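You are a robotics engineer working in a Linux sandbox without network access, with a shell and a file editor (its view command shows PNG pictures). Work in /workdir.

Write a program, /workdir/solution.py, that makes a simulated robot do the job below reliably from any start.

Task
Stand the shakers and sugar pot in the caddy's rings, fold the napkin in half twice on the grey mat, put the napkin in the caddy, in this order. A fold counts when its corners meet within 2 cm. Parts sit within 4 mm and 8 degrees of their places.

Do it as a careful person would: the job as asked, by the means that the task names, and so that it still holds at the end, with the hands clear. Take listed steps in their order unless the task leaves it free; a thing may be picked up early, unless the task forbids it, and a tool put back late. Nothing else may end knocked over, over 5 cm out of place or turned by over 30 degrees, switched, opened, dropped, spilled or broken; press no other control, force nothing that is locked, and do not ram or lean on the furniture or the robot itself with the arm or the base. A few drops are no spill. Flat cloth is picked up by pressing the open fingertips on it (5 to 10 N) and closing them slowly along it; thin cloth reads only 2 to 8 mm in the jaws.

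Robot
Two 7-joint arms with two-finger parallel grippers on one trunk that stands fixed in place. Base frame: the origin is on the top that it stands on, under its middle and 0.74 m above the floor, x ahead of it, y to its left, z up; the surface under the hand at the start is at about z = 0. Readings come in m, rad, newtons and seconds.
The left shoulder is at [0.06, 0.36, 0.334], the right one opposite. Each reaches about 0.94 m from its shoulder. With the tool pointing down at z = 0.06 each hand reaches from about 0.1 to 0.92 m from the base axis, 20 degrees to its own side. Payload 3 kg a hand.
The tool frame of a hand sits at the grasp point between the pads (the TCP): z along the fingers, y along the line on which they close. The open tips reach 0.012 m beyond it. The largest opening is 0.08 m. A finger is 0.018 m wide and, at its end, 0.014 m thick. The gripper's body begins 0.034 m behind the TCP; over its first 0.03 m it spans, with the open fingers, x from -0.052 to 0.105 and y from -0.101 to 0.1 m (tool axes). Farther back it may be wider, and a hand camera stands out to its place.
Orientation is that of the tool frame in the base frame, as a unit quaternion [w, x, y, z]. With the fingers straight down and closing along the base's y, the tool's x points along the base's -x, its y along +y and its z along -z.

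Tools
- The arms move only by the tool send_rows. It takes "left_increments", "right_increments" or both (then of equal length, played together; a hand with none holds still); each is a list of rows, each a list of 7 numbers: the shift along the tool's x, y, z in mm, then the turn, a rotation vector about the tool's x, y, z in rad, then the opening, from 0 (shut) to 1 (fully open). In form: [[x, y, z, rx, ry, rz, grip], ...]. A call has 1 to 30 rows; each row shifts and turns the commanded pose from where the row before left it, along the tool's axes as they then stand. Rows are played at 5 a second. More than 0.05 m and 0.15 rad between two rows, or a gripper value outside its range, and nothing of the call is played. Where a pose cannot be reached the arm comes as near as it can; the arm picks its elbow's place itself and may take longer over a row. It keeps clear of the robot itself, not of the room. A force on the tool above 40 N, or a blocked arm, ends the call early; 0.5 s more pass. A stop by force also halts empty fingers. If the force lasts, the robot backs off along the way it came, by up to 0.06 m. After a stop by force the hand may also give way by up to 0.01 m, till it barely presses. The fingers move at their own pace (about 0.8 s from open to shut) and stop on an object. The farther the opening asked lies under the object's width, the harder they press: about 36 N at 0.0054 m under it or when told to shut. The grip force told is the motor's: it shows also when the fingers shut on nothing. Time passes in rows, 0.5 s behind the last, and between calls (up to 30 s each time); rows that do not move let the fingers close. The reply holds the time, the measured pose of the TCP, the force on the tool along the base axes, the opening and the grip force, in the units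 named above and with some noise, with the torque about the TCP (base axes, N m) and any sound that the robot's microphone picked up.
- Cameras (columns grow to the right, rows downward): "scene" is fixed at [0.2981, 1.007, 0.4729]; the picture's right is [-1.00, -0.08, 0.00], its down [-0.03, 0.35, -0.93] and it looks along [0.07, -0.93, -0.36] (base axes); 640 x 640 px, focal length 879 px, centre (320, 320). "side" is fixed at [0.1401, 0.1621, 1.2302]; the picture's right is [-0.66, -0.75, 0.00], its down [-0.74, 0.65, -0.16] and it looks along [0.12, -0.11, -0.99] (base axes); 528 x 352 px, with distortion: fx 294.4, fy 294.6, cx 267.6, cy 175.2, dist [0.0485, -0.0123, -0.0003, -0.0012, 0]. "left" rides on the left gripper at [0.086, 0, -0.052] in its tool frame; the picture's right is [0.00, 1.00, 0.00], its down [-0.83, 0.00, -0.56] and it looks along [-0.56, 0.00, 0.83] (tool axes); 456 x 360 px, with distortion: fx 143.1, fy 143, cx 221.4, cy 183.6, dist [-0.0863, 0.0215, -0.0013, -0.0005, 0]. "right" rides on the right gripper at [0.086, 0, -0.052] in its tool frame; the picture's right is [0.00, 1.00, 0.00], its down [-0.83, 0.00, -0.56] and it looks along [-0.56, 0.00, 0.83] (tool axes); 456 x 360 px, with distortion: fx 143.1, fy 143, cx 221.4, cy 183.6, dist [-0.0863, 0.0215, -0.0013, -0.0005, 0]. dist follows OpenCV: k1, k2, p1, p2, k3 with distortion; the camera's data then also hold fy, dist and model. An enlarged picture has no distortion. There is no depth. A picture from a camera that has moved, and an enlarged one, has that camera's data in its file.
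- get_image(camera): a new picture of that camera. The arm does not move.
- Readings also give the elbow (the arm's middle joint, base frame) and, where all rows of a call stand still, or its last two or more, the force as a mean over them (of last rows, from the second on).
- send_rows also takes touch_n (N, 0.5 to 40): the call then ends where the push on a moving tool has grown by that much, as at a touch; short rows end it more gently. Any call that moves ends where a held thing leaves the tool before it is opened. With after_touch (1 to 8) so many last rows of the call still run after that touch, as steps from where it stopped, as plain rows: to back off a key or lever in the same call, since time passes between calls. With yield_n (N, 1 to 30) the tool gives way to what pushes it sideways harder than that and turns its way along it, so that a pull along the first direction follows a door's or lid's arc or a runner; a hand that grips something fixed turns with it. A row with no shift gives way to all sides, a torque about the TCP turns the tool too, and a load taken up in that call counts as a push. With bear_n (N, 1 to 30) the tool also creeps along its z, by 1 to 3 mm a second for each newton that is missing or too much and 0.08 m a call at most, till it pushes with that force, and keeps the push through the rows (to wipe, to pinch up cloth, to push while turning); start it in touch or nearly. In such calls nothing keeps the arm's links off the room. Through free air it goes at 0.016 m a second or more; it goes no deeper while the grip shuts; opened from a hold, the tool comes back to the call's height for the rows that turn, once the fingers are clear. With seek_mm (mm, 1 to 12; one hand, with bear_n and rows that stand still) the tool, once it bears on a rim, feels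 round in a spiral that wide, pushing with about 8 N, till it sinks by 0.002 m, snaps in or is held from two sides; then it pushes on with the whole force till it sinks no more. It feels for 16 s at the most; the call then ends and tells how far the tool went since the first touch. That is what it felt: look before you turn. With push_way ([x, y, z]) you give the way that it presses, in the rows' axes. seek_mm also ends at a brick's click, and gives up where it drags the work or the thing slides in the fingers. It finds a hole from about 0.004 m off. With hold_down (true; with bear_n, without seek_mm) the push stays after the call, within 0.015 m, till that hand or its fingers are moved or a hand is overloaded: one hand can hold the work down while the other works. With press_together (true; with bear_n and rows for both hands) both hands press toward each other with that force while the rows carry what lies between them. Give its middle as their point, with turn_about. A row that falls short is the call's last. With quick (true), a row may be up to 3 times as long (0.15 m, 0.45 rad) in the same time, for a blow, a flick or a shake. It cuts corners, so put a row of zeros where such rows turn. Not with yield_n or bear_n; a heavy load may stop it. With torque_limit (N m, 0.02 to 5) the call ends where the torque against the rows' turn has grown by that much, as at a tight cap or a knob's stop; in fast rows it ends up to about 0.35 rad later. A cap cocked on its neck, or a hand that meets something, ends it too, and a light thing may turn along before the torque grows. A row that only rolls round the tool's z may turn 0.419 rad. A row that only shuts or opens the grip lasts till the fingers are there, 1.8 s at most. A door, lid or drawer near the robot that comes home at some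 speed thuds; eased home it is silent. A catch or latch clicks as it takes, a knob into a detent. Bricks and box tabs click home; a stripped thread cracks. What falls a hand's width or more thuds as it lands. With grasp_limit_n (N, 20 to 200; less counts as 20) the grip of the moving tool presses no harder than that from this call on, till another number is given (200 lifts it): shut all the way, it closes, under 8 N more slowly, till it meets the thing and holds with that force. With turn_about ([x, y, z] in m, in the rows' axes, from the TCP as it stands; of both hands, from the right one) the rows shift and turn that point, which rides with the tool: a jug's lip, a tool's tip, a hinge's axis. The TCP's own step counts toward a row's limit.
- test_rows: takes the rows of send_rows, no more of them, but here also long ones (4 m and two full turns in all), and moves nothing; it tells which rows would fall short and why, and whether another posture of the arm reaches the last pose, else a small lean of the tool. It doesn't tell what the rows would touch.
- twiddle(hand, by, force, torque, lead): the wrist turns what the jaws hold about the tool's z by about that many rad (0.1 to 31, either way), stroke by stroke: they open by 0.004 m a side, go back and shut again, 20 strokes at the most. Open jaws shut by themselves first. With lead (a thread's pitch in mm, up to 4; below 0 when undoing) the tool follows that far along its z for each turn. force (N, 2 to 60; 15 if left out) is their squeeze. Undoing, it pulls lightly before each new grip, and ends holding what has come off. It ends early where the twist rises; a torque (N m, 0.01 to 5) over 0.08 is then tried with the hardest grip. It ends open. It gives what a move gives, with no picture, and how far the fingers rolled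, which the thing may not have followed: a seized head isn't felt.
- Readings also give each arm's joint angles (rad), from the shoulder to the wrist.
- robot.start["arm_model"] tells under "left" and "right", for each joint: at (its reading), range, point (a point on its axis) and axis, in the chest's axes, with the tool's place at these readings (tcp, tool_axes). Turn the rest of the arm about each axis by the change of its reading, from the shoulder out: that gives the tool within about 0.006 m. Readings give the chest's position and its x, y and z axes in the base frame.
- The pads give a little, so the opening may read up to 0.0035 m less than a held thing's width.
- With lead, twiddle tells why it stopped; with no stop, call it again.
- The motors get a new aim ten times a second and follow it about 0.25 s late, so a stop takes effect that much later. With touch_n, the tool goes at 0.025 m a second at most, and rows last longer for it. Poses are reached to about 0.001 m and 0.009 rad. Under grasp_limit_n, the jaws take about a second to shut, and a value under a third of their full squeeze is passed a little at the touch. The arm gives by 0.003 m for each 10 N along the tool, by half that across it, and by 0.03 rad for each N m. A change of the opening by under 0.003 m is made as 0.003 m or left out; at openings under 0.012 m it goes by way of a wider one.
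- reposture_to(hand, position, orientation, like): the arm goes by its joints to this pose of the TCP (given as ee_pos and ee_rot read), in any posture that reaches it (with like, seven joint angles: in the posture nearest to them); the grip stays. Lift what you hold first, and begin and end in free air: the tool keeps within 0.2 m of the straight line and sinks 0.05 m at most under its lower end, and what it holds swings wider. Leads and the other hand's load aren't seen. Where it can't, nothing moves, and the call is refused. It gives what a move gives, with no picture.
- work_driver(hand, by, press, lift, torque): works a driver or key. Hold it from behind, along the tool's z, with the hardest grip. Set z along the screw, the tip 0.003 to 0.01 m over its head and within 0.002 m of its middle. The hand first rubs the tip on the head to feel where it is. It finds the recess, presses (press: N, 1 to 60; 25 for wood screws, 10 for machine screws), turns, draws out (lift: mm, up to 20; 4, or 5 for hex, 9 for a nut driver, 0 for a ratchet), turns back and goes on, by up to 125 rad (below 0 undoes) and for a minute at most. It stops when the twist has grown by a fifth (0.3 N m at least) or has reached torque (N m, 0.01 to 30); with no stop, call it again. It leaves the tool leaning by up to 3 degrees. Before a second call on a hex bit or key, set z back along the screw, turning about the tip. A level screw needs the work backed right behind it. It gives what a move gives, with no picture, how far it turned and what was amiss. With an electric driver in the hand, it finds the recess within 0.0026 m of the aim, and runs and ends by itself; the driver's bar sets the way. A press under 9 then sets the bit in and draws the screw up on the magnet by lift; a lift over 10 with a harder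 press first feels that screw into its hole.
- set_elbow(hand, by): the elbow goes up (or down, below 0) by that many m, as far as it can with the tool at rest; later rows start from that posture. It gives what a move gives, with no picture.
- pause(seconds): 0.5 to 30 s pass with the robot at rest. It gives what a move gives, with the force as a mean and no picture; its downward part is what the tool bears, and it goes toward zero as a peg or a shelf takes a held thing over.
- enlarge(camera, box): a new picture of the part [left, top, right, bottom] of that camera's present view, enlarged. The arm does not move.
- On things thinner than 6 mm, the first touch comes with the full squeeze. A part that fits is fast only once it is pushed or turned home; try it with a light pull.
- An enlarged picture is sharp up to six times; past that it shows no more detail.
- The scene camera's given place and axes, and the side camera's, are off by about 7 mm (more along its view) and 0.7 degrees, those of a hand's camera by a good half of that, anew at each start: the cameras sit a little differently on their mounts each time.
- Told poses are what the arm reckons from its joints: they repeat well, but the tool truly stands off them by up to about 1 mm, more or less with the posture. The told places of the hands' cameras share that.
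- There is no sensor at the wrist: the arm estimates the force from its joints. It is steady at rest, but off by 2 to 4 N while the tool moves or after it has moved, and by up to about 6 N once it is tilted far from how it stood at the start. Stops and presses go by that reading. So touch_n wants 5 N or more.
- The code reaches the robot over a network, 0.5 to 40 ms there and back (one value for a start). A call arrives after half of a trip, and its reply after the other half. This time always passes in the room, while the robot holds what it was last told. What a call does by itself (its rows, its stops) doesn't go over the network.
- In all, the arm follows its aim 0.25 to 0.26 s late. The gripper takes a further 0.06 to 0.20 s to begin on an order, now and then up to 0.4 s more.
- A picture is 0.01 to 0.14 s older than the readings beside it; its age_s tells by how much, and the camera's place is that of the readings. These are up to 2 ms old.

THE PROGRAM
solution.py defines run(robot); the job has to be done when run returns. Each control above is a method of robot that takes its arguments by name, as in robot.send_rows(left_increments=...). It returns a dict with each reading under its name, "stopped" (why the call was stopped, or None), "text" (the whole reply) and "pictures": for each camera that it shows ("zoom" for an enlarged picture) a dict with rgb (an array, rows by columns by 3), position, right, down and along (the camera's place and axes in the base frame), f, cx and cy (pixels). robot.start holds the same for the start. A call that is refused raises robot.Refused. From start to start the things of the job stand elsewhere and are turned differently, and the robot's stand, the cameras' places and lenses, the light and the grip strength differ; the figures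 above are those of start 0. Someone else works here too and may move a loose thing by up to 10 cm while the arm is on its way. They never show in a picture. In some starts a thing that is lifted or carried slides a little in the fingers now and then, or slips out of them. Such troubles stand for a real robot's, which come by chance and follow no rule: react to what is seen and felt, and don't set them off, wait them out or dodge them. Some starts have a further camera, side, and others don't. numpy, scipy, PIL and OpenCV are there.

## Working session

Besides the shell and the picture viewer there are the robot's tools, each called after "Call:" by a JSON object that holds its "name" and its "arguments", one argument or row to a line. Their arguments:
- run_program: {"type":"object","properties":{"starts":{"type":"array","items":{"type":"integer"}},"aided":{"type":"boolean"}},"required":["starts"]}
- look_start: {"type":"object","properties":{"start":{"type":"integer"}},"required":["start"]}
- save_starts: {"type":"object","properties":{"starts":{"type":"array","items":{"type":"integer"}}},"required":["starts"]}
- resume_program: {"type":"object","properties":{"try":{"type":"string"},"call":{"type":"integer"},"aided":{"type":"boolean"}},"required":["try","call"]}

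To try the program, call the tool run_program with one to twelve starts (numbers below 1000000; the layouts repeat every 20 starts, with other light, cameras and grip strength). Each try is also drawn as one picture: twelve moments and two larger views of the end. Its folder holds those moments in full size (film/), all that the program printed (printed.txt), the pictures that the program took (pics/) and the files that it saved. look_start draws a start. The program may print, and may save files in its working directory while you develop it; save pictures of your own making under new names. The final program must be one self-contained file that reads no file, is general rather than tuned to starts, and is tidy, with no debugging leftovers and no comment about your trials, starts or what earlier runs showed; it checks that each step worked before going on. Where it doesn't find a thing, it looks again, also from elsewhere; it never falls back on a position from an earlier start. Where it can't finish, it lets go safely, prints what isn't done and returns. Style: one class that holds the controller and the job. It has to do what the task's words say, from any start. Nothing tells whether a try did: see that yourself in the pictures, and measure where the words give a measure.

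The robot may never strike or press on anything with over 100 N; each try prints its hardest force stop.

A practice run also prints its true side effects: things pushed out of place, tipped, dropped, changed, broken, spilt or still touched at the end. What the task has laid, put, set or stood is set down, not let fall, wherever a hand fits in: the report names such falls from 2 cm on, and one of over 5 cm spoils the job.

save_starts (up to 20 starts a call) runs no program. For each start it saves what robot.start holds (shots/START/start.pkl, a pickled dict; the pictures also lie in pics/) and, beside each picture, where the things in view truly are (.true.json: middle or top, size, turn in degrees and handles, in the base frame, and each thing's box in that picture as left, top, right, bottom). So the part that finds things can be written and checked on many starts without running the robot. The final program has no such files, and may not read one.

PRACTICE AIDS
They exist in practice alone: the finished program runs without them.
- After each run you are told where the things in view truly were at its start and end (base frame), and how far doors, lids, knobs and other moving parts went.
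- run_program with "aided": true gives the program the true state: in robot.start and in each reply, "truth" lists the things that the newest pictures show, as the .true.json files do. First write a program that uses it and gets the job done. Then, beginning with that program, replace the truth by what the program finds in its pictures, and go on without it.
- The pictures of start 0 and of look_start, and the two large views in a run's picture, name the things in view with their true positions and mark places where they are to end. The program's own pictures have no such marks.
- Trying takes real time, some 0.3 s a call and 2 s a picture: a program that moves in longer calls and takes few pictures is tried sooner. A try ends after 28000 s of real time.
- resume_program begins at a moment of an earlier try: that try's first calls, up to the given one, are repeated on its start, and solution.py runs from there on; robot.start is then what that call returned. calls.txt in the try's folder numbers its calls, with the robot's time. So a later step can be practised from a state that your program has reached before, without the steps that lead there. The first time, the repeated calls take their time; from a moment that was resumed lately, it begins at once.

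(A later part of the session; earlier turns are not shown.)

Call:
{"name": "run_program", "arguments": {
  "starts": [0,2,3,4,5,6,7,8],
  "aided": true
}}

```text
start 0: the program ran to its end; ended at 257 s after 124 calls; force stops 0; side effects: none; picture: runs/110_start0/film.png
truly, at the start (base frame, m): shaker middle [0.137, 0.21, 0.037], turned 102.0 degrees; shaker middle [0.464, 0.287, 0.037], turned 108.0 degrees; sugar pot middle [0.249, 0.316, 0.037], turned 91.0 degrees; napkin middle [0.276, 0.108, 0.014], its own corners [[0.219, 0.187, 0.001], [0.19, 0.031, 0.001], [0.351, 0.022, 0.001], [0.353, 0.205, 0.001]], 30% lying open; grey mat top [0.4, -0.285, 0.0], turned 90.0 degrees; caddy top [0.575, 0.125, 0.005], turned 90.0 degrees; caddy middle [0.544, 0.125, 0.013], turned 90.0 degrees
truly, at the end (base frame, m): shaker middle [0.137, 0.21, 0.037], turned 102.0 degrees; shaker middle [0.464, 0.287, 0.037], turned 108.0 degrees; sugar pot middle [0.249, 0.316, 0.037], turned 91.0 degrees; napkin middle [0.579, 0.131, 0.01], its own corners [[0.49, 0.063, 0.006], [0.496, 0.068, 0.007], [0.479, 0.059, 0.006], [0.498, 0.053, 0.008]], 26% lying open; grey mat top [0.4, -0.285, 0.0], turned 90.0 degrees; caddy top [0.575, 0.127, 0.005], turned 90.0 degrees; caddy middle [0.544, 0.126, 0.013], turned 90.0 degrees

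start 2: the program ran to its end; ended at 255 s after 122 calls; force stops 0; side effects: none; picture: runs/110_start2/film.png
truly, at the start (base frame, m): shaker middle [0.093, 0.122, 0.037], turned 121.0 degrees; shaker middle [0.362, 0.236, 0.037], turned 91.0 degrees; sugar pot middle [0.284, 0.255, 0.037], turned 125.0 degrees; napkin middle [0.276, 0.108, 0.014], its own corners [[0.219, 0.187, 0.001], [0.19, 0.031, 0.001], [0.351, 0.022, 0.001], [0.353, 0.205, 0.001]], 30% lying open; grey mat top [0.4, -0.285, 0.0], turned 90.0 degrees; caddy top [0.575, 0.125, 0.005], turned 90.0 degrees; caddy middle [0.544, 0.125, 0.013], turned 90.0 degrees
truly, at the end (base frame, m): shaker middle [0.093, 0.122, 0.037], turned 121.0 degrees; shaker middle [0.362, 0.236, 0.037], turned 91.0 degrees; sugar pot middle [0.284, 0.255, 0.037], turned 125.0 degrees; napkin middle [0.581, 0.127, 0.011], its own corners [[0.497, 0.042, 0.008], [0.503, 0.059, 0.007], [0.494, 0.05, 0.009], [0.506, 0.05, 0.013]], 25% lying open; grey mat top [0.4, -0.285, 0.0], turned 90.0 degrees; caddy top [0.575, 0.127, 0.005], turned 90.0 degrees; caddy middle [0.544, 0.127, 0.013], turned 90.0 degrees

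start 3: the program ran to its end; ended at 239 s after 116 calls; force stops 0; side effects: none; picture: runs/110_start3/film.png
truly, at the start (base frame, m): shaker middle [0.132, 0.166, 0.037], turned 78.0 degrees; shaker middle [0.346, 0.255, 0.037], turned 122.0 degrees; sugar pot middle [0.369, 0.358, 0.037], turned 122.0 degrees; napkin middle [0.276, 0.108, 0.014], its own corners [[0.219, 0.187, 0.001], [0.19, 0.031, 0.001], [0.351, 0.022, 0.001], [0.353, 0.205, 0.001]], 30% lying open; grey mat top [0.4, -0.285, 0.0], turned 90.0 degrees; caddy top [0.575, 0.125, 0.005], turned 90.0 degrees; caddy middle [0.544, 0.125, 0.013], turned 90.0 degrees
truly, at the end (base frame, m): shaker middle [0.132, 0.166, 0.037], turned 78.0 degrees; shaker middle [0.346, 0.255, 0.037], turned 122.0 degrees; sugar pot middle [0.369, 0.358, 0.037], turned 122.0 degrees; napkin middle [0.589, 0.125, 0.01], its own corners [[0.52, 0.019, 0.014], [0.519, 0.041, 0.007], [0.51, 0.046, 0.011], [0.523, 0.052, 0.014]], 26% lying open; grey mat top [0.4, -0.285, 0.0], turned 90.0 degrees; caddy top [0.575, 0.125, 0.005], turned 90.0 degrees; caddy middle [0.544, 0.125, 0.013], turned 90.0 degrees

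start 4: the program ran to its end; ended at 257 s after 123 calls; force stops 0; side effects: none; picture: runs/110_start4/film.png
truly, at the start (base frame, m): shaker middle [0.144, 0.21, 0.037], turned 123.0 degrees; shaker middle [0.272, 0.238, 0.037], turned 83.0 degrees; sugar pot middle [0.324, 0.335, 0.037], turned 128.0 degrees; napkin middle [0.276, 0.108, 0.014], its own corners [[0.219, 0.187, 0.001], [0.19, 0.031, 0.001], [0.351, 0.022, 0.001], [0.353, 0.205, 0.001]], 30% lying open; grey mat top [0.4, -0.285, 0.0], turned 90.0 degrees; caddy top [0.575, 0.125, 0.005], turned 90.0 degrees; caddy middle [0.544, 0.125, 0.013], turned 90.0 degrees
truly, at the end (base frame, m): shaker middle [0.144, 0.21, 0.037], turned 123.0 degrees; shaker middle [0.272, 0.238, 0.037], turned 83.0 degrees; sugar pot middle [0.324, 0.335, 0.037], turned 128.0 degrees; napkin middle [0.583, 0.124, 0.011], its own corners [[0.506, 0.032, 0.009], [0.515, 0.047, 0.007], [0.499, 0.041, 0.007], [0.535, 0.043, 0.013]], 26% lying open; grey mat top [0.4, -0.285, 0.0], turned 90.0 degrees; caddy top [0.575, 0.127, 0.005], turned 90.0 degrees; caddy middle [0.544, 0.127, 0.013], turned 90.0 degrees

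start 5: the program ran to its end; ended at 259 s after 124 calls; force stops 0; side effects: none; picture: runs/110_start5/film.png
truly, at the start (base frame, m): shaker middle [0.239, 0.242, 0.037], turned 112.0 degrees; shaker middle [0.349, 0.246, 0.037], turned 105.0 degrees; sugar pot middle [0.331, 0.344, 0.037], turned 70.0 degrees; napkin middle [0.276, 0.108, 0.014], its own corners [[0.219, 0.187, 0.001], [0.19, 0.031, 0.001], [0.351, 0.022, 0.001], [0.353, 0.205, 0.001]], 30% lying open; grey mat top [0.4, -0.285, 0.0], turned 90.0 degrees; caddy top [0.575, 0.125, 0.005], turned 90.0 degrees; caddy middle [0.544, 0.125, 0.013], turned 90.0 degrees
truly, at the end (base frame, m): shaker middle [0.239, 0.242, 0.037], turned 112.0 degrees; shaker middle [0.349, 0.246, 0.037], turned 105.0 degrees; sugar pot middle [0.331, 0.344, 0.037], turned 70.0 degrees; napkin middle [0.586, 0.129, 0.01], its own corners [[0.513, 0.046, 0.006], [0.517, 0.053, 0.007], [0.499, 0.041, 0.006], [0.517, 0.041, 0.009]], 27% lying open; grey mat top [0.4, -0.285, 0.0], turned 90.0 degrees; caddy top [0.575, 0.126, 0.005], turned 90.0 degrees; caddy middle [0.544, 0.126, 0.013], turned 90.0 degrees

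start 6: the program ran to its end; ended at 253 s after 123 calls; force stops 0; side effects: none; picture: runs/110_start6/film.png
truly, at the start (base frame, m): shaker middle [0.125, 0.162, 0.037], turned 93.0 degrees; shaker middle [0.314, 0.233, 0.037], turned 103.0 degrees; sugar pot middle [0.402, 0.348, 0.037], turned 111.0 degrees; napkin middle [0.276, 0.108, 0.014], its own corners [[0.219, 0.187, 0.001], [0.19, 0.031, 0.001], [0.351, 0.022, 0.001], [0.353, 0.205, 0.001]], 30% lying open; grey mat top [0.4, -0.285, 0.0], turned 90.0 degrees; caddy top [0.575, 0.125, 0.005], turned 90.0 degrees; caddy middle [0.544, 0.125, 0.013], turned 90.0 degrees
truly, at the end (base frame, m): shaker middle [0.125, 0.162, 0.037], turned 93.0 degrees; shaker middle [0.314, 0.233, 0.037], turned 103.0 degrees; sugar pot middle [0.402, 0.348, 0.037], turned 111.0 degrees; napkin middle [0.588, 0.127, 0.012], its own corners [[0.516, 0.048, 0.006], [0.518, 0.054, 0.007], [0.5, 0.041, 0.006], [0.518, 0.041, 0.011]], 25% lying open; grey mat top [0.4, -0.285, 0.0], turned 90.0 degrees; caddy top [0.575, 0.127, 0.005], turned 90.0 degrees; caddy middle [0.544, 0.127, 0.013], turned 90.0 degrees

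start 7: the program ran to its end; ended at 258 s after 123 calls; force stops 0; side effects: none; picture: runs/110_start7/film.png
truly, at the start (base frame, m): shaker middle [0.125, 0.198, 0.037], turned 65.0 degrees; shaker middle [0.417, 0.291, 0.037], turned 123.0 degrees; sugar pot middle [0.284, 0.267, 0.037], turned 100.0 degrees; napkin middle [0.276, 0.108, 0.014], its own corners [[0.219, 0.187, 0.001], [0.19, 0.031, 0.001], [0.351, 0.022, 0.001], [0.353, 0.205, 0.001]], 30% lying open; grey mat top [0.4, -0.285, 0.0], turned 90.0 degrees; caddy top [0.575, 0.125, 0.005], turned 90.0 degrees; caddy middle [0.544, 0.125, 0.013], turned 90.0 degrees
truly, at the end (base frame, m): shaker middle [0.125, 0.198, 0.037], turned 65.0 degrees; shaker middle [0.417, 0.291, 0.037], turned 123.0 degrees; sugar pot middle [0.284, 0.267, 0.037], turned 100.0 degrees; napkin middle [0.586, 0.126, 0.01], its own corners [[0.504, 0.038, 0.007], [0.509, 0.053, 0.007], [0.501, 0.041, 0.011], [0.522, 0.051, 0.018]], 26% lying open; grey mat top [0.4, -0.285, 0.0], turned 90.0 degrees; caddy top [0.575, 0.126, 0.005], turned 90.0 degrees; caddy middle [0.544, 0.126, 0.013], turned 90.0 degrees

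start 8: the program ran to its end; ended at 255 s after 124 calls; force stops 0; side effects: none; picture: runs/110_start8/film.png
truly, at the start (base frame, m): shaker middle [0.129, 0.158, 0.037], turned 82.0 degrees; shaker middle [0.294, 0.255, 0.037], turned 126.0 degrees; sugar pot middle [0.411, 0.356, 0.037], turned 107.0 degrees; napkin middle [0.276, 0.108, 0.014], its own corners [[0.219, 0.187, 0.001], [0.19, 0.031, 0.001], [0.351, 0.022, 0.001], [0.353, 0.205, 0.001]], 30% lying open; grey mat top [0.4, -0.285, 0.0], turned 90.0 degrees; caddy top [0.575, 0.125, 0.005], turned 90.0 degrees; caddy middle [0.544, 0.125, 0.013], turned 90.0 degrees
truly, at the end (base frame, m): shaker middle [0.129, 0.158, 0.037], turned 82.0 degrees; shaker middle [0.294, 0.255, 0.037], turned 126.0 degrees; sugar pot middle [0.411, 0.356, 0.037], turned 107.0 degrees; napkin middle [0.579, 0.116, 0.012], its own corners [[0.488, 0.036, 0.012], [0.496, 0.05, 0.007], [0.487, 0.048, 0.009], [0.5, 0.056, 0.015]], 26% lying open; grey mat top [0.4, -0.285, 0.0], turned 90.0 degrees; caddy top [0.575, 0.125, 0.005], turned 90.0 degrees; caddy middle [0.544, 0.125, 0.013], turned 90.0 degrees
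```

```bash
cd /workdir; python3 s9.py 110; python3 ov.py 4 0.0009 seen2 '110*'
```

```text
110_start0 0 (-1 0)(4 6)(-11 -4)(7 -2) 19
      w4/4 d(0 2)(1 1)(-1 3)(0 -5) z8 -> 20
110_start5 0 (2 1)(6 7)(-11 -3)(4 -4) 20
      w10/10 d(0 0)(0 1)(-1 -1)(2 0) z9 -> 21
110_start2 1 (-2 0)(2 7)(-6 -2)(7 -4) 14
      w3/3 d(-1 -8)(1 2)(0 2)(-1 4) z13 -> 18
110_start6 1 (4 0)(6 6)(-14 -3)(4 -3) 21
      w4/4 d(0 2)(-2 2)(0 -2)(2 -2) z11 -> 22
110_start3 2 (-2 -3)(2 2)(-5 -1)(6 1) 14
      w3/3 d(4 -18)(-1 -1)(-3 7)(-1 11) z14 -> 33
110_start7 2 (-1 -1)(1 5)(-5 -4)(4 -1) 12
      w3/3 d(-4 -7)(-1 2)(-3 -1)(9 6) z18 -> 24
110_start4 3 (0 0)(4 6)(-8 -4)(6 -2) 15
      w3/3 d(-7 -8)(-2 1)(-6 4)(16 4) z13 -> 36
110_start8 3 (-2 -3)(0 2)(-4 -6)(7 6) 17
      w11/11 d(-2 -9)(4 0)(-2 6)(0 2) z15 -> 23
```

View /workdir/v/m.png

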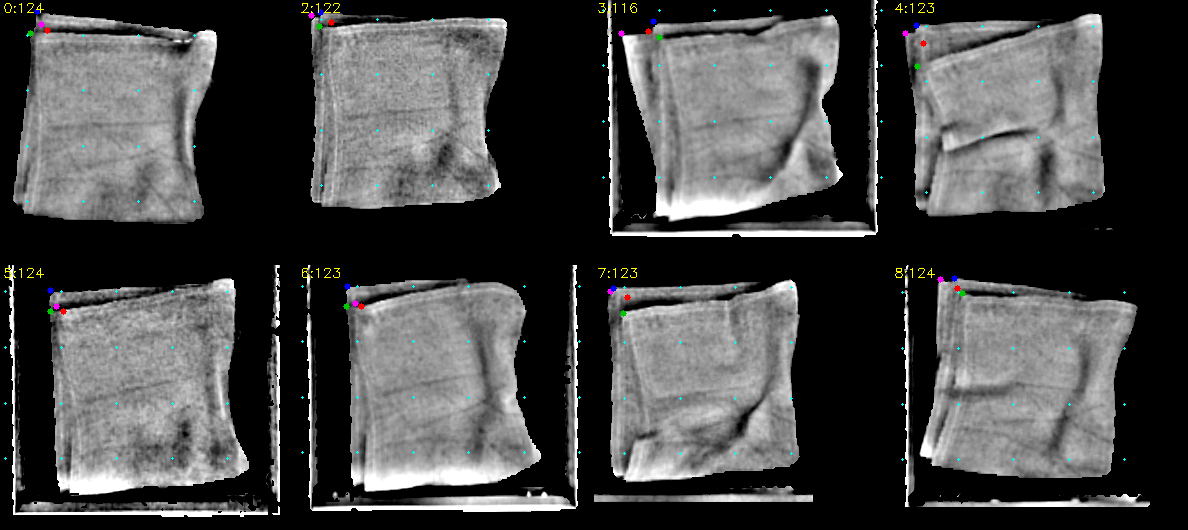

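```bash
cd /workdir && wc -l src/*.py dev.py e.py && cat mk.sh && cat e.py && cat dev.py
```

```text
   11 src/00_head.py
   39 src/05_const.py
   70 src/10_geom.py
  122 src/20_pics.py
  184 src/30_things.py
  157 src/40_napkin.py
   43 src/45_hand.py
  183 src/60_ctrl.py
  250 src/70_stand.py
  436 src/80_napkin.py
   79 dev.py
   35 e.py
 1609 total
cd /workdir; cat src/[0-8]*.py dev.py e.py > solution.py; python3 -c "import ast;ast.parse(open('solution.py').read())"; python3 -m pyflakes solution.py 2>/dev/null | grep -v "imported but\|redefinition" | head
PICS = False; LAST = 2; WALL = 0
MID = ((.115, .10), (.085, .07), (.058, .043), (.036, .026), (.026, .022), (.016, .019), (.007, .015), (.001, .01))
BIAS1 = {"left": (.018, -.008), "right": (0.008, 0.004)}; BIAS2 = {"left": (.013, .001), "right": (.010, -.001)}
FOLD_MARGINS = (.04, .04); PIN = .0015; DOUBLE_FLAP = .036; DOUBLE_MARGINS = (.022, .031)
LANDING = {2: MID, 4: ARC + ROLL}
SPEED = .0045; SLIDE, DRAG_MARGIN = 1, .025
R1 = ((.06, .085, 0), (.015, .06, -.006), (-.02, .045, -.011), (-.022, .038, -.011), (-.012, .024, -.011), (-.004, .012, -.008), (0, .005, -.002), (0, 0, 0))
R2 = ((.06, .085, 0), (.015, .05, -.004), (-.012, .032, -.008), (-.014, .024, -.008), (-.007, .014, -.006), (-.002, .007, -.003), (0, .004, 0), (0, 0, 0))
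BIAS1 = {"left": (.018, -.006), "right": (0.008, 0.002)}
def trail(self, flap, high, shift):
    global PRESS
    PRESS = .003
    c = quadrangle(self.see_napkin()); along = unit(c[2] - c[3]); inward = -left_of(along)
    g = Grip((c[2] + c[3]) / 2 + shift * along + flap * inward, inward, along, pointing_down(heading(along)), flap, .08, flap + RUN_UP)
    self.park("right"); self.hover({"left": g})
    g = self.pinch({"left": g}, 4)["left"]; trueK(self, "held")
    end = g._replace(place=in_frame(self.caddy, (.008 + shift, .095 - flap)), inward=-left_of(direction(self.caddy[2])), rotation=pointing_down(self.caddy[2]))
    def st(y, z): return waypoint(end._replace(place=in_frame(self.caddy, (.008 + shift, y))), 0, z)
    self.move({"left": [waypoint(g, -.01, .025), (at((g.place + st(-.19, 0)[0][:2]) / 2, high), ), st(-.19, high), st(-.13, high)]}, .012)
    trueK(self, "air"); print('tcp', [self.position(h).tolist() for h in HANDS]); snap(self, self.position("left"), .13)
    self.move({"left": [st(-.08, high), st(-.02, .04), st(.085 - flap, .025), st(.095 - flap, .012), st(.095 - flap, CADDY_FLOOR + .004)]}, .012)
    trueK(self, "laid"); print('tcp', [self.position(h).tolist() for h in HANDS])
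    self.held, self.napkin = [], self.caddy[:2]
    wide = flap + .005
    self.attempt(self.carry, {"left": end}, [(-part * wide / 2, CADDY_FLOOR + 4 * SQUASHED - .002, part * wide) for part in (0, *np.linspace(0, 1, 12), 1)])
    trueK(self, "open"); print('tcp', [self.position(h).tolist() for h in HANDS])
    self.move({"left": [(self.position("left") + z * UP,) for z in (0.01, 0.03, 0.1)]}, 0.02)
@guarded
def run(robot):
    job = begin(robot); k = [0, 2, 3, 4, 5, 6, 7, 8, 9, 10, 11, 12].index(layout(job))
    V = [(.04, .05, 0), (.055, .05, 0), (.04, .07, 0), (.055, .07, -.02)]
    print("VAR", k % 4)
    skip_things(job); job.serve_napkin()
    trail(job, *V[k % 4])
    job.see_napkin()


# ================= dev harness
import pickle, time, builtins, traceback, sys
np.set_printoptions(precision=4, suppress=True, linewidth=220)
_LOG = None
_R = None
def print(*a):
    global _LOG
    if _LOG is None: _LOG = open('log.txt', 'w')
    builtins.print('[%d %.0fs]' % (_R.n, _R.t), *a, file=_LOG, flush=True)
def say(*a): builtins.print(*a)
class Proxy:
    def __init__(s, robot):
        global _R
        _R = s; s.r = robot; s.start = robot.start; s.Refused = robot.Refused; s.n = 0; s.t = 0; s.truth = robot.start.get('truth'); s.job = None
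    def __getattr__(s, name):
        f = getattr(s.r, name)
        def call(**k):
            r = f(**k); s.n += 1; s.t = r.get('t', s.t)
            if r.get('truth'): s.truth = r['truth']
            if r.get('stopped') and 'limit' in r['stopped']: print('STOP', [(np.round(r[h+'_ft_force']).tolist(), np.round(r[h+'_ee_pos'],3).tolist(), r[h+'_grip_width'], np.round(r[h+'_joint angles'],2).tolist()) for h in HANDS if h in r['stopped']])
            if name != 'test_rows':
                extra = [l for l in r['text'].split('\n') if l and not l.startswith(('left_', 'right_', 'chest', 't:', 'left joints', 'right joints', 'stops so far', 'zoom', 'picture'))]
                if extra and name not in ('enlarge', 'get_image'): print('   >>', sys._getframe(2).f_code.co_name, ' | '.join(extra)[:230])
            elif 'fall short' in r['text']: print('   test', r['text'][:110])
            for cam, p in r.get('pictures', {}).items():
                j = s.job
                pickle.dump({**p, 'truth': r.get('truth'), 'hand': k.get('camera'), 'mount': j.mount.get(k.get('camera'), np.zeros(6)), 'mat': j.mat, 'caddy': j.caddy,
                             'poses': {h: (j.position(h), j.rotation(h).as_matrix(), j.width(h)) for h in HANDS}}, open('p%03d.pkl' % s.n, 'wb'))
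                print('   pic', k.get('camera'), sys._getframe(2).f_code.co_name, sys._getframe(1).f_code.co_name)
            return r
        return call
def begin(robot, state=None):
    """state: folder of an earlier try, when resuming"""
    P = Proxy(robot)
    if state:
        st = pickle.load(open(state + '/state.pkl', 'rb')); P.start = pickle.load(open(state + '/start.pkl', 'rb'))
    job = CaddyJob(P); P.job = job
    if state:
        job.__dict__.update(st); job.reading = P.pause(seconds=0.5)
        job.opening = {h: (job.width(h) if job.width(h) > 0.008 else 0.0) for h in HANDS}
    pickle.dump({k: v for k, v in P.start.items()}, open('start.pkl', 'wb'))
    return job
def keep(job):
    pickle.dump({k: v for k, v in job.__dict__.items() if k not in ('robot', 'reading', 'opening', 'lens')}, open('state.pkl', 'wb')); print('KEEP')
def guarded(f):
    def run(robot):
        try: f(robot)
        except Exception:
            print(traceback.format_exc()); say('EXC', traceback.format_exc().strip().split('\n')[-1][:110])
    return run
def trueK(job, tag, look=True):
    T = _R.r.get_image(camera='side').get('truth') if look else _R.truth
    if look: _R.n += 1
    for t in T or []:
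        if t['name'] == 'napkin':
            K = np.array(t['own_corners']); g = [round(length(K[i] - K[j]) * 1000) for i, j in ((0,1),(2,3),(0,3),(1,2),(0,2),(1,3))]
            print('K', tag, (K * 1000).round().astype(int).tolist(), 'open', t['lies_open'], 'top', t['top_z'], 'gaps', g); return K
def skip_things(job):
    job.find_workplace(); job.locate_caddy(); job.filled = {0, 1, 2}
def snap(job, point, half, cam='scene'):
    v = make_view(_R.start['pictures'][cam]); c = project(v, np.array(point, float)); r = v['f'] * half / length(point - v['eye'])
    size = np.array(v['rgb'].shape[1::-1]); box = np.r_[np.clip(c - r, 0, size - 20), np.clip(c + r, 20, size)]
    job.robot.enlarge(camera=cam, box=box.astype(int).tolist())
def between(job): return (job.position('left') + job.position('right')) / 2
def variant(first):
    import os
    return max(int(d[:3]) for d in os.listdir('/workdir/runs') if d[:3].isdigit() and os.path.exists('/workdir/runs/' + d + '/calls.txt')) + 1 - first
def layout(job):
    import json
    T = [t['centre'][:2] for t in _R.start['truth'] if t['name'] in ('shaker', 'sugar pot')]
    def d(k):
        S = [t['centre'][:2] for f in ('scene', 'left', 'right') for t in json.load(open('/workdir/shots/%d/pics/000_%s.true.json' % (k, f)))['things'] if t['name'] in ('shaker', 'sugar pot')]
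        return sum(min(length(np.subtract(a, b)) for b in S) for a in T)
    return min(range(20), key=d)
def both(job, tag, grips):
    for hand in grips: job.look(hand, job.position(hand)[:2], 0.06, 0.02)
    trueK(job, tag, False); print('tcp', [job.position(h).tolist() for h in HANDS])
```

```bash
cd /workdir && cat src/00_head.py src/05_const.py src/45_hand.py src/60_ctrl.py
```

```text
"""Set the caddy: shakers and sugar pot into their rings, then the napkin, folded twice, into the tray."""
from collections import namedtuple

import cv2
import numpy as np
from scipy import ndimage
from scipy.optimize import least_squares, minimize
from scipy.spatial.transform import Rotation

HANDS = ("left", "right")
UP = np.array([0.0, 0.0, 1.0])
OTHER = {"left": "right", "right": "left"}
FULL_OPENING, CLEAR_HEIGHT, STEEP = 0.08, 0.15, 0.9
WRIST_MIDDLE, WRIST_RANGE = {"left": -0.785, "right": 0.785}, 2.7
SURVEY_POSES = (("right", (0.27, 0.24), (0.09, -0.28)), ("right", (0.27, 0.24), (0.05, -0.08)),
                ("left", (0.27, 0.24), (0.15, 0.23)), ("right", (0.3, -0.15), (0.12, -0.15)),
                ("left", (0.45, 0.2), (0.0, 0.12)), ("right", (0.4, -0.15), (0.03, 0.15)))

# The caddy's shape in its own frame: origin in the tray's middle, rings toward -x.
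TRAY_HALF, TRAY_WALL, CADDY_FLOOR, CADDY_TOP = 0.1155, 0.004, 0.005, 0.026
RING_WALL = 0.0027
RINGS = (("shaker", (-0.147, -0.0777), 0.019), ("sugar pot", (-0.147, 0.0), 0.026),
         ("shaker", (-0.147, 0.0777), 0.019))

# Outline (radius, height) of each thing, rims seen from the side, and its coloured band.
THINGS = {
    "shaker": {"radius": 0.017, "hold": 0.049, "band": (0.036, 0.046), "rims": ((0.0158, 0.0555),),
               "outline": ((0.0165, 0.0), (0.017, 0.05), (0.0158, 0.0655), (0.012, 0.07), (0.007, 0.073))},
    "sugar pot": {"radius": 0.024, "hold": 0.046, "band": (0.016, 0.034), "rims": ((0.022, 0.049), (0.022, 0.053)),
                  "outline": ((0.0235, 0.0), (0.024, 0.045), (0.022, 0.053))},
}
THING_TOP = 0.073
ANY_YAW = (None, *np.arange(24) * np.pi / 12)
Thing = namedtuple("Thing", "kind place yaw floor")
Corner = namedtuple("Corner", "point inward merit index")
NAPKIN = 0.335
# A grip: where the inner fingertip stands, the level direction from the outer tip to it, the direction along the edge
# away from the corner, how far that place is from the edge (flap) and from the corner (margin), and the tips' gap.
Grip = namedtuple("Grip", "place inward along rotation flap margin gap")
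MARGIN, FLAP, RUN_UP, STROKE = 0.02, 0.035, 0.021, 0.074
# Two layers are pinched deeper, and farther from their open corner. Four are pinched with both tips on the cloth.
DOUBLE_FLAP, DOUBLE_MARGINS = 0.034, (0.012, 0.031)
FOLD_MARGINS = (0.02, 0.045)
# The tool's height with its fingertips on the bare mat, and how much lower it aims to press them on with some 7 N.
TIP_HEIGHT, PRESS, TIP_THICKNESS = 0.012, 0.002, 0.014
# A layer of the cloth, lying loose and under a fingertip.
LAYER, SQUASHED = 0.002, 0.0008
# The arc on which a held edge comes down: how far short of its place, and how high.
ARC = ((0.07, 0.112), (0.046, 0.082), (0.028, 0.047))
ROLL = ((0.019, 0.026), (0.016, 0.022), (0.008, 0.019), (0.004, 0.015), (0.001, 0.01))


# ---------------------------------------------------------------- the hand's room

def hand_points(opening):
    """Points on the fingers, body, camera and wrist, in the tool frame."""
    def block(xs, ys, zs):
        return np.stack(np.meshgrid(xs, ys, zs), -1).reshape(-1, 3)

    across = np.linspace(-0.101, 0.101, 15)
    parts = [block((-0.009, 0.009), np.outer((-1, 1), (opening / 2, opening / 2 + thick)).ravel(), z)
             for z, thick in ((0.012, 0.014), (-0.011, 0.02), (-0.034, 0.028))]
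    parts += [block((-0.02, 0.0, 0.02), across, -0.034), block((-0.032, 0.032), across, (-0.05, -0.08, -0.11)),
              block(-0.052, (-0.02, 0.02), (-0.05, -0.085)),
              block((0.05, 0.07, 0.088, 0.105), (-0.015, 0.015), (-0.047, -0.066))]
    parts += [circle(np.zeros(2), 0.05, z, 10)[0] for z in (-0.12, -0.17, -0.22, -0.27)]
    return np.concatenate(parts)


def clearance(points, posts, fence):
    """Least distance of some points from upright posts (x, y, radius, bottom, top) and from the plane x = fence."""
    posts = np.asarray(posts, float)[:, None]
    beside = np.linalg.norm(points[:, :2] - posts[..., :2], axis=2) - posts[..., 2]
    above = np.maximum(points[:, 2] - posts[..., 4], posts[..., 3] - points[:, 2])
    return min(np.maximum(beside, above).min(), fence - points[:, 0].max())


def swept(points, poses):
    """Where points of the tool frame pass on the way through poses (position, rotation)."""
    passed = []
    for (a, first), (b, second) in zip(poses, poses[1:]):
        swing = (first.inv() * second).as_rotvec()
        for part in np.linspace(0, 1, 2 + int(length(b - a) / 0.015 + length(swing) / 0.15)):
            passed.append(a + part * (b - a) + (first * Rotation.from_rotvec(part * swing)).apply(points))
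    return np.concatenate(passed)


def backed_off(position, rotation, distance=0.1):
    return position - rotation.apply(distance * UP)


def yaw_of(rotation):
    return heading(rotation.apply([-1.0, 0.0, 0.0]))


class CaddyJob:
    """The controller of the two arms and their cameras, and the steps of the job."""

    def __init__(self, robot):
        self.robot = robot
        self.reading = start = robot.start
        self.opening = {hand: FULL_OPENING for hand in HANDS}
        self.shoulder = {hand: np.add(start["arm_model"][hand]["point"][0], start["chest position"]) for hand in HANDS}
        self.lens = {hand: (start["pictures"][hand], *self.pose(hand)) for hand in HANDS}
        self.mount = {hand: np.zeros(6) for hand in HANDS}
        self.mat = self.caddy = self.napkin = None
        self.loose, self.held = [], []
        self.filled = set()
        self.folds = 0
        self.tried, self.stretched = [], False

    # ------------------------------------------------------------ moving

    def position(self, hand):
        return np.array(self.reading[hand + "_ee_pos"])

    def rotation(self, hand):
        return Rotation.from_quat(np.roll(self.reading[hand + "_ee_rot"], -1))

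    def width(self, hand):
        return self.reading[hand + "_grip_width"]

    def bearing(self, hand, place):
        """The direction in which a place lies from the hand's shoulder."""
        return heading(place[:2] - self.shoulder[hand][:2])

    def wrist_turn(self, hand, place, yaw):
        """How far the wrist is turned from the middle of its range with the hand's back facing yaw."""
        return wrap(yaw - self.bearing(hand, place) - WRIST_MIDDLE[hand])

    def reaches(self, hand, position, rotation):
        """A quick estimate of whether the arm can take a pose."""
        wrist = backed_off(position, rotation, 0.207) - self.shoulder[hand]
        turn = self.wrist_turn(hand, position, yaw_of(rotation))
        apart = length((position - self.shoulder[OTHER[hand]])[:2])
        return length(wrist) < 0.79 and length(wrist[:2]) > 0.33 and abs(turn) < WRIST_RANGE and apart > 0.26

    def rows_for(self, paths, step, turn):
        """Rows that take hands together through waypoints (position, rotation, opening), and where each row ends.

        None keeps a part of a waypoint as it was.
        """
        now = {hand: (*self.pose(hand), self.opening[hand]) for hand in paths}
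        rows, places = ({hand: [] for hand in paths} for _ in range(2))
        for leg in zip(*paths.values()):
            goal = {hand: [old if new is None else new for old, new in zip(now[hand], (*point, None, None))]
                    for hand, point in zip(paths, leg)}
            shift = {hand: goal[hand][0] - now[hand][0] for hand in paths}
            swing = {hand: (now[hand][1].inv() * goal[hand][1]).as_rotvec() for hand in paths}
            count = int(np.ceil(max(max(length(shift[hand]) / step, length(swing[hand]) / turn, 1) for hand in paths)))
            for hand in paths:
                for k, opening in enumerate(np.linspace(now[hand][2], goal[hand][2], count + 1)[1:]):
                    rotation = now[hand][1] * Rotation.from_rotvec(swing[hand] * k / count)
                    rows[hand].append([*rotation.inv().apply(shift[hand]) * 1000 / count, *swing[hand] / count,
                                       np.clip(opening / FULL_OPENING, 0, 1)])
                    places[hand].append(now[hand][0] + shift[hand] * (k + 1) / count)
            now = goal
        return {hand: np.array(rows[hand]) for hand in paths}, places

    def move(self, paths, step=0.045, turn=0.14, **options):
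        """Play waypoints. Returns whether an asked-for touch ended the move; any other stop is an error."""
        rows, places = self.rows_for(paths, step, turn)
        for first in range(0, len(next(iter(rows.values()))), 30):
            part = {hand: rows[hand][first:first + 30] for hand in paths}
            self.reading = self.robot.send_rows(**{hand + "_increments": part[hand].tolist() for hand in paths},
                                                **options)
            self.opening.update({hand: part[hand][-1, 6] * FULL_OPENING for hand in paths})
            stopped = self.reading["stopped"]
            if stopped and ("as was asked" in stopped or "seek_mm" in options):
                return True
            if stopped:
                raise RuntimeError(stopped)
            if any(length(self.position(hand) - places[hand][first:first + 30][-1]) > 0.012 for hand in paths):
                raise RuntimeError("an arm fell short of its aim")
        return False

    def route(self, hand, start, end, height):
        """Poses from one to another: up to a height, across with the wrist turning inside its range, and down."""
        shoulder = self.shoulder[hand]
        first, last = (at(position, max(position[2], height)) for position, _ in (start, end))
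        yaws = [self.bearing(hand, position) + WRIST_MIDDLE[hand] + self.wrist_turn(hand, position, yaw_of(rotation))
                for position, rotation in (start, end)]
        leans = [Rotation.from_euler("z", -yaw) * rotation for yaw, (_, rotation) in zip(yaws, (start, end))]
        halfway = Rotation.from_euler("z", np.mean(yaws)) * Rotation.concatenate(leans).mean()
        middle = (first + last) / 2 - shoulder
        middle[:2] *= max(1.0, min(0.42, *(length((p - shoulder)[:2]) for p in (first, last))) / length(middle[:2]))
        return [(first, start[1]), (shoulder + middle, halfway), (last, end[1]), end]

    def pose(self, hand):
        return self.position(hand), self.rotation(hand)

    def travel(self, hand, position, rotation, opening=None, height=CLEAR_HEIGHT, step=0.045):
        up, across, *down = self.route(hand, self.pose(hand), (position, rotation), height)
        self.move({hand: [up, (*across, opening), *down]}, step)

    def lower(self, hand, height, force=6):
        """Go straight down toward a height until the tool or its load touches; whether it did."""
        return self.move({hand: [(at(self.position(hand), height),)]}, touch_n=force)

    def feasible(self, paths):
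        rows, _ = self.rows_for(paths, 0.2, 0.6)
        reply = self.robot.test_rows(**{hand + "_increments": rows[hand].tolist() for hand in paths})
        return "fall short" not in reply["text"]

    def set_opening(self, openings, **options):
        self.move({hand: [(None, None, opening)] * 3 for hand, opening in openings.items()}, **options)

    def attempt(self, step, *arguments, **options):
        """Run a step; whether it went through without trouble."""
        try:
            step(*arguments, **options)
        except (RuntimeError, self.robot.Refused) as trouble:
            print(f"Trouble: {trouble}")
            return False
        return True

    def settle_at(self, hand, position, rotation, opening):
        """Go to a pose in free air and see to it that the elbow stands upright there."""
        there = (length(self.position(hand) - position) < 0.02
                 or self.attempt(self.travel, hand, position, rotation, opening))
        if not there or np.abs(self.reading[hand + "_joint angles"])[[2, 4]].max() > 0.3:
            turn = self.wrist_turn(hand, position, yaw_of(rotation)) + WRIST_MIDDLE[hand]
            mirror = -1.0 if hand == "left" else 1.0
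            self.reading = self.robot.reposture_to(
                hand=hand, position=position.tolist(), orientation=np.roll(rotation.as_quat(), 1).tolist(),
                like=[mirror * self.bearing(hand, position), 0.0, 0.0, 2.4, 0.0, 0.9, -mirror * turn])

    def park(self, hand):
        """Take a hand out of the other's way."""
        outward = 0.6 if hand == "left" else -0.6
        self.settle_at(hand, at(self.shoulder[hand][:2] + 0.38 * direction(outward), 0.3), pointing_down(outward),
                       FULL_OPENING)

    # ------------------------------------------------------------ looking

    def look(self, hand, centre, half, top=0.0):
        """An enlarged view, by a hand's camera, of the box round a place on the table."""
        picture, position, rotation = self.lens[hand]
        points = np.array([at(centre[:2] + half * np.array([x, y]), z)
                           for x in (-1, 0, 1) for y in (-1, 0, 1) for z in (0.0, top)])
        as_at_start = position + (rotation * self.rotation(hand).inv()).apply(points - self.position(hand))
        lens = make_view(picture)
        rays = np.clip((project(lens, as_at_start) - lens["centre"]) / lens["f"], -2, 2)
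        square = (rays ** 2).sum(1, keepdims=True)
        pixels = lens["centre"] + lens["f"] * rays * (1 + picture["dist"][0] * square + picture["dist"][1] * square ** 2)
        size = np.array(picture["rgb"].shape[1::-1])
        low = np.clip(pixels.min(0), 0, size - 40)
        box = np.r_[low, np.clip(pixels.max(0), low + 40, size)]
        zoom = self.robot.enlarge(camera=hand, box=box.astype(int).tolist())["pictures"]["zoom"]
        return make_view(zoom, self.mount[hand])

    def look_from_above(self, hand, centre, half, shift=(0.05, 0.0), yaw=0.0, pitch=0.3, top=0.0):
        self.travel(hand, at(centre[:2] + np.array(shift), 0.33), pointing_down(yaw, pitch), FULL_OPENING)
        return self.look(hand, centre, half, top)

    def find_workplace(self):
        """Find the mat, and learn from its edges how the hands' cameras sit on their mounts."""
        self.park("left")
        for centre in ((0.4, -0.25), (0.4, -0.05), (0.4, -0.45), (0.35, 0.1)):
            mat = find_mat(self.look_from_above("right", np.array(centre), 0.45))
            if mat is not None:
                break
        else:
            raise RuntimeError("the mat wasn't found")
        pictures = []
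        for hand, shift, yaw, pitch in (("right", (0.1, -0.11), 0.0, 0.45), ("right", (0.1, 0.13), 0.0, 0.35),
                                        ("right", (0.05, 0.08), np.pi / 2, 0.45), ("left", (0.02, 0.23), 0.0, 0.3),
                                        ("left", (0.02, 0.13), -np.pi / 2, 0.3)):
            if hand == "left":
                self.park("right")
            view = self.look_from_above(hand, mat, mat[3:] / 2 + 0.05, shift, yaw, pitch)
            pictures.append((hand, view["picture"]))
        self.mat, self.mount, share = fit_mounts(pictures, mat)
        if share < 0.4:
            raise RuntimeError("the mat's edges weren't seen clearly")
        self.park("left")
```

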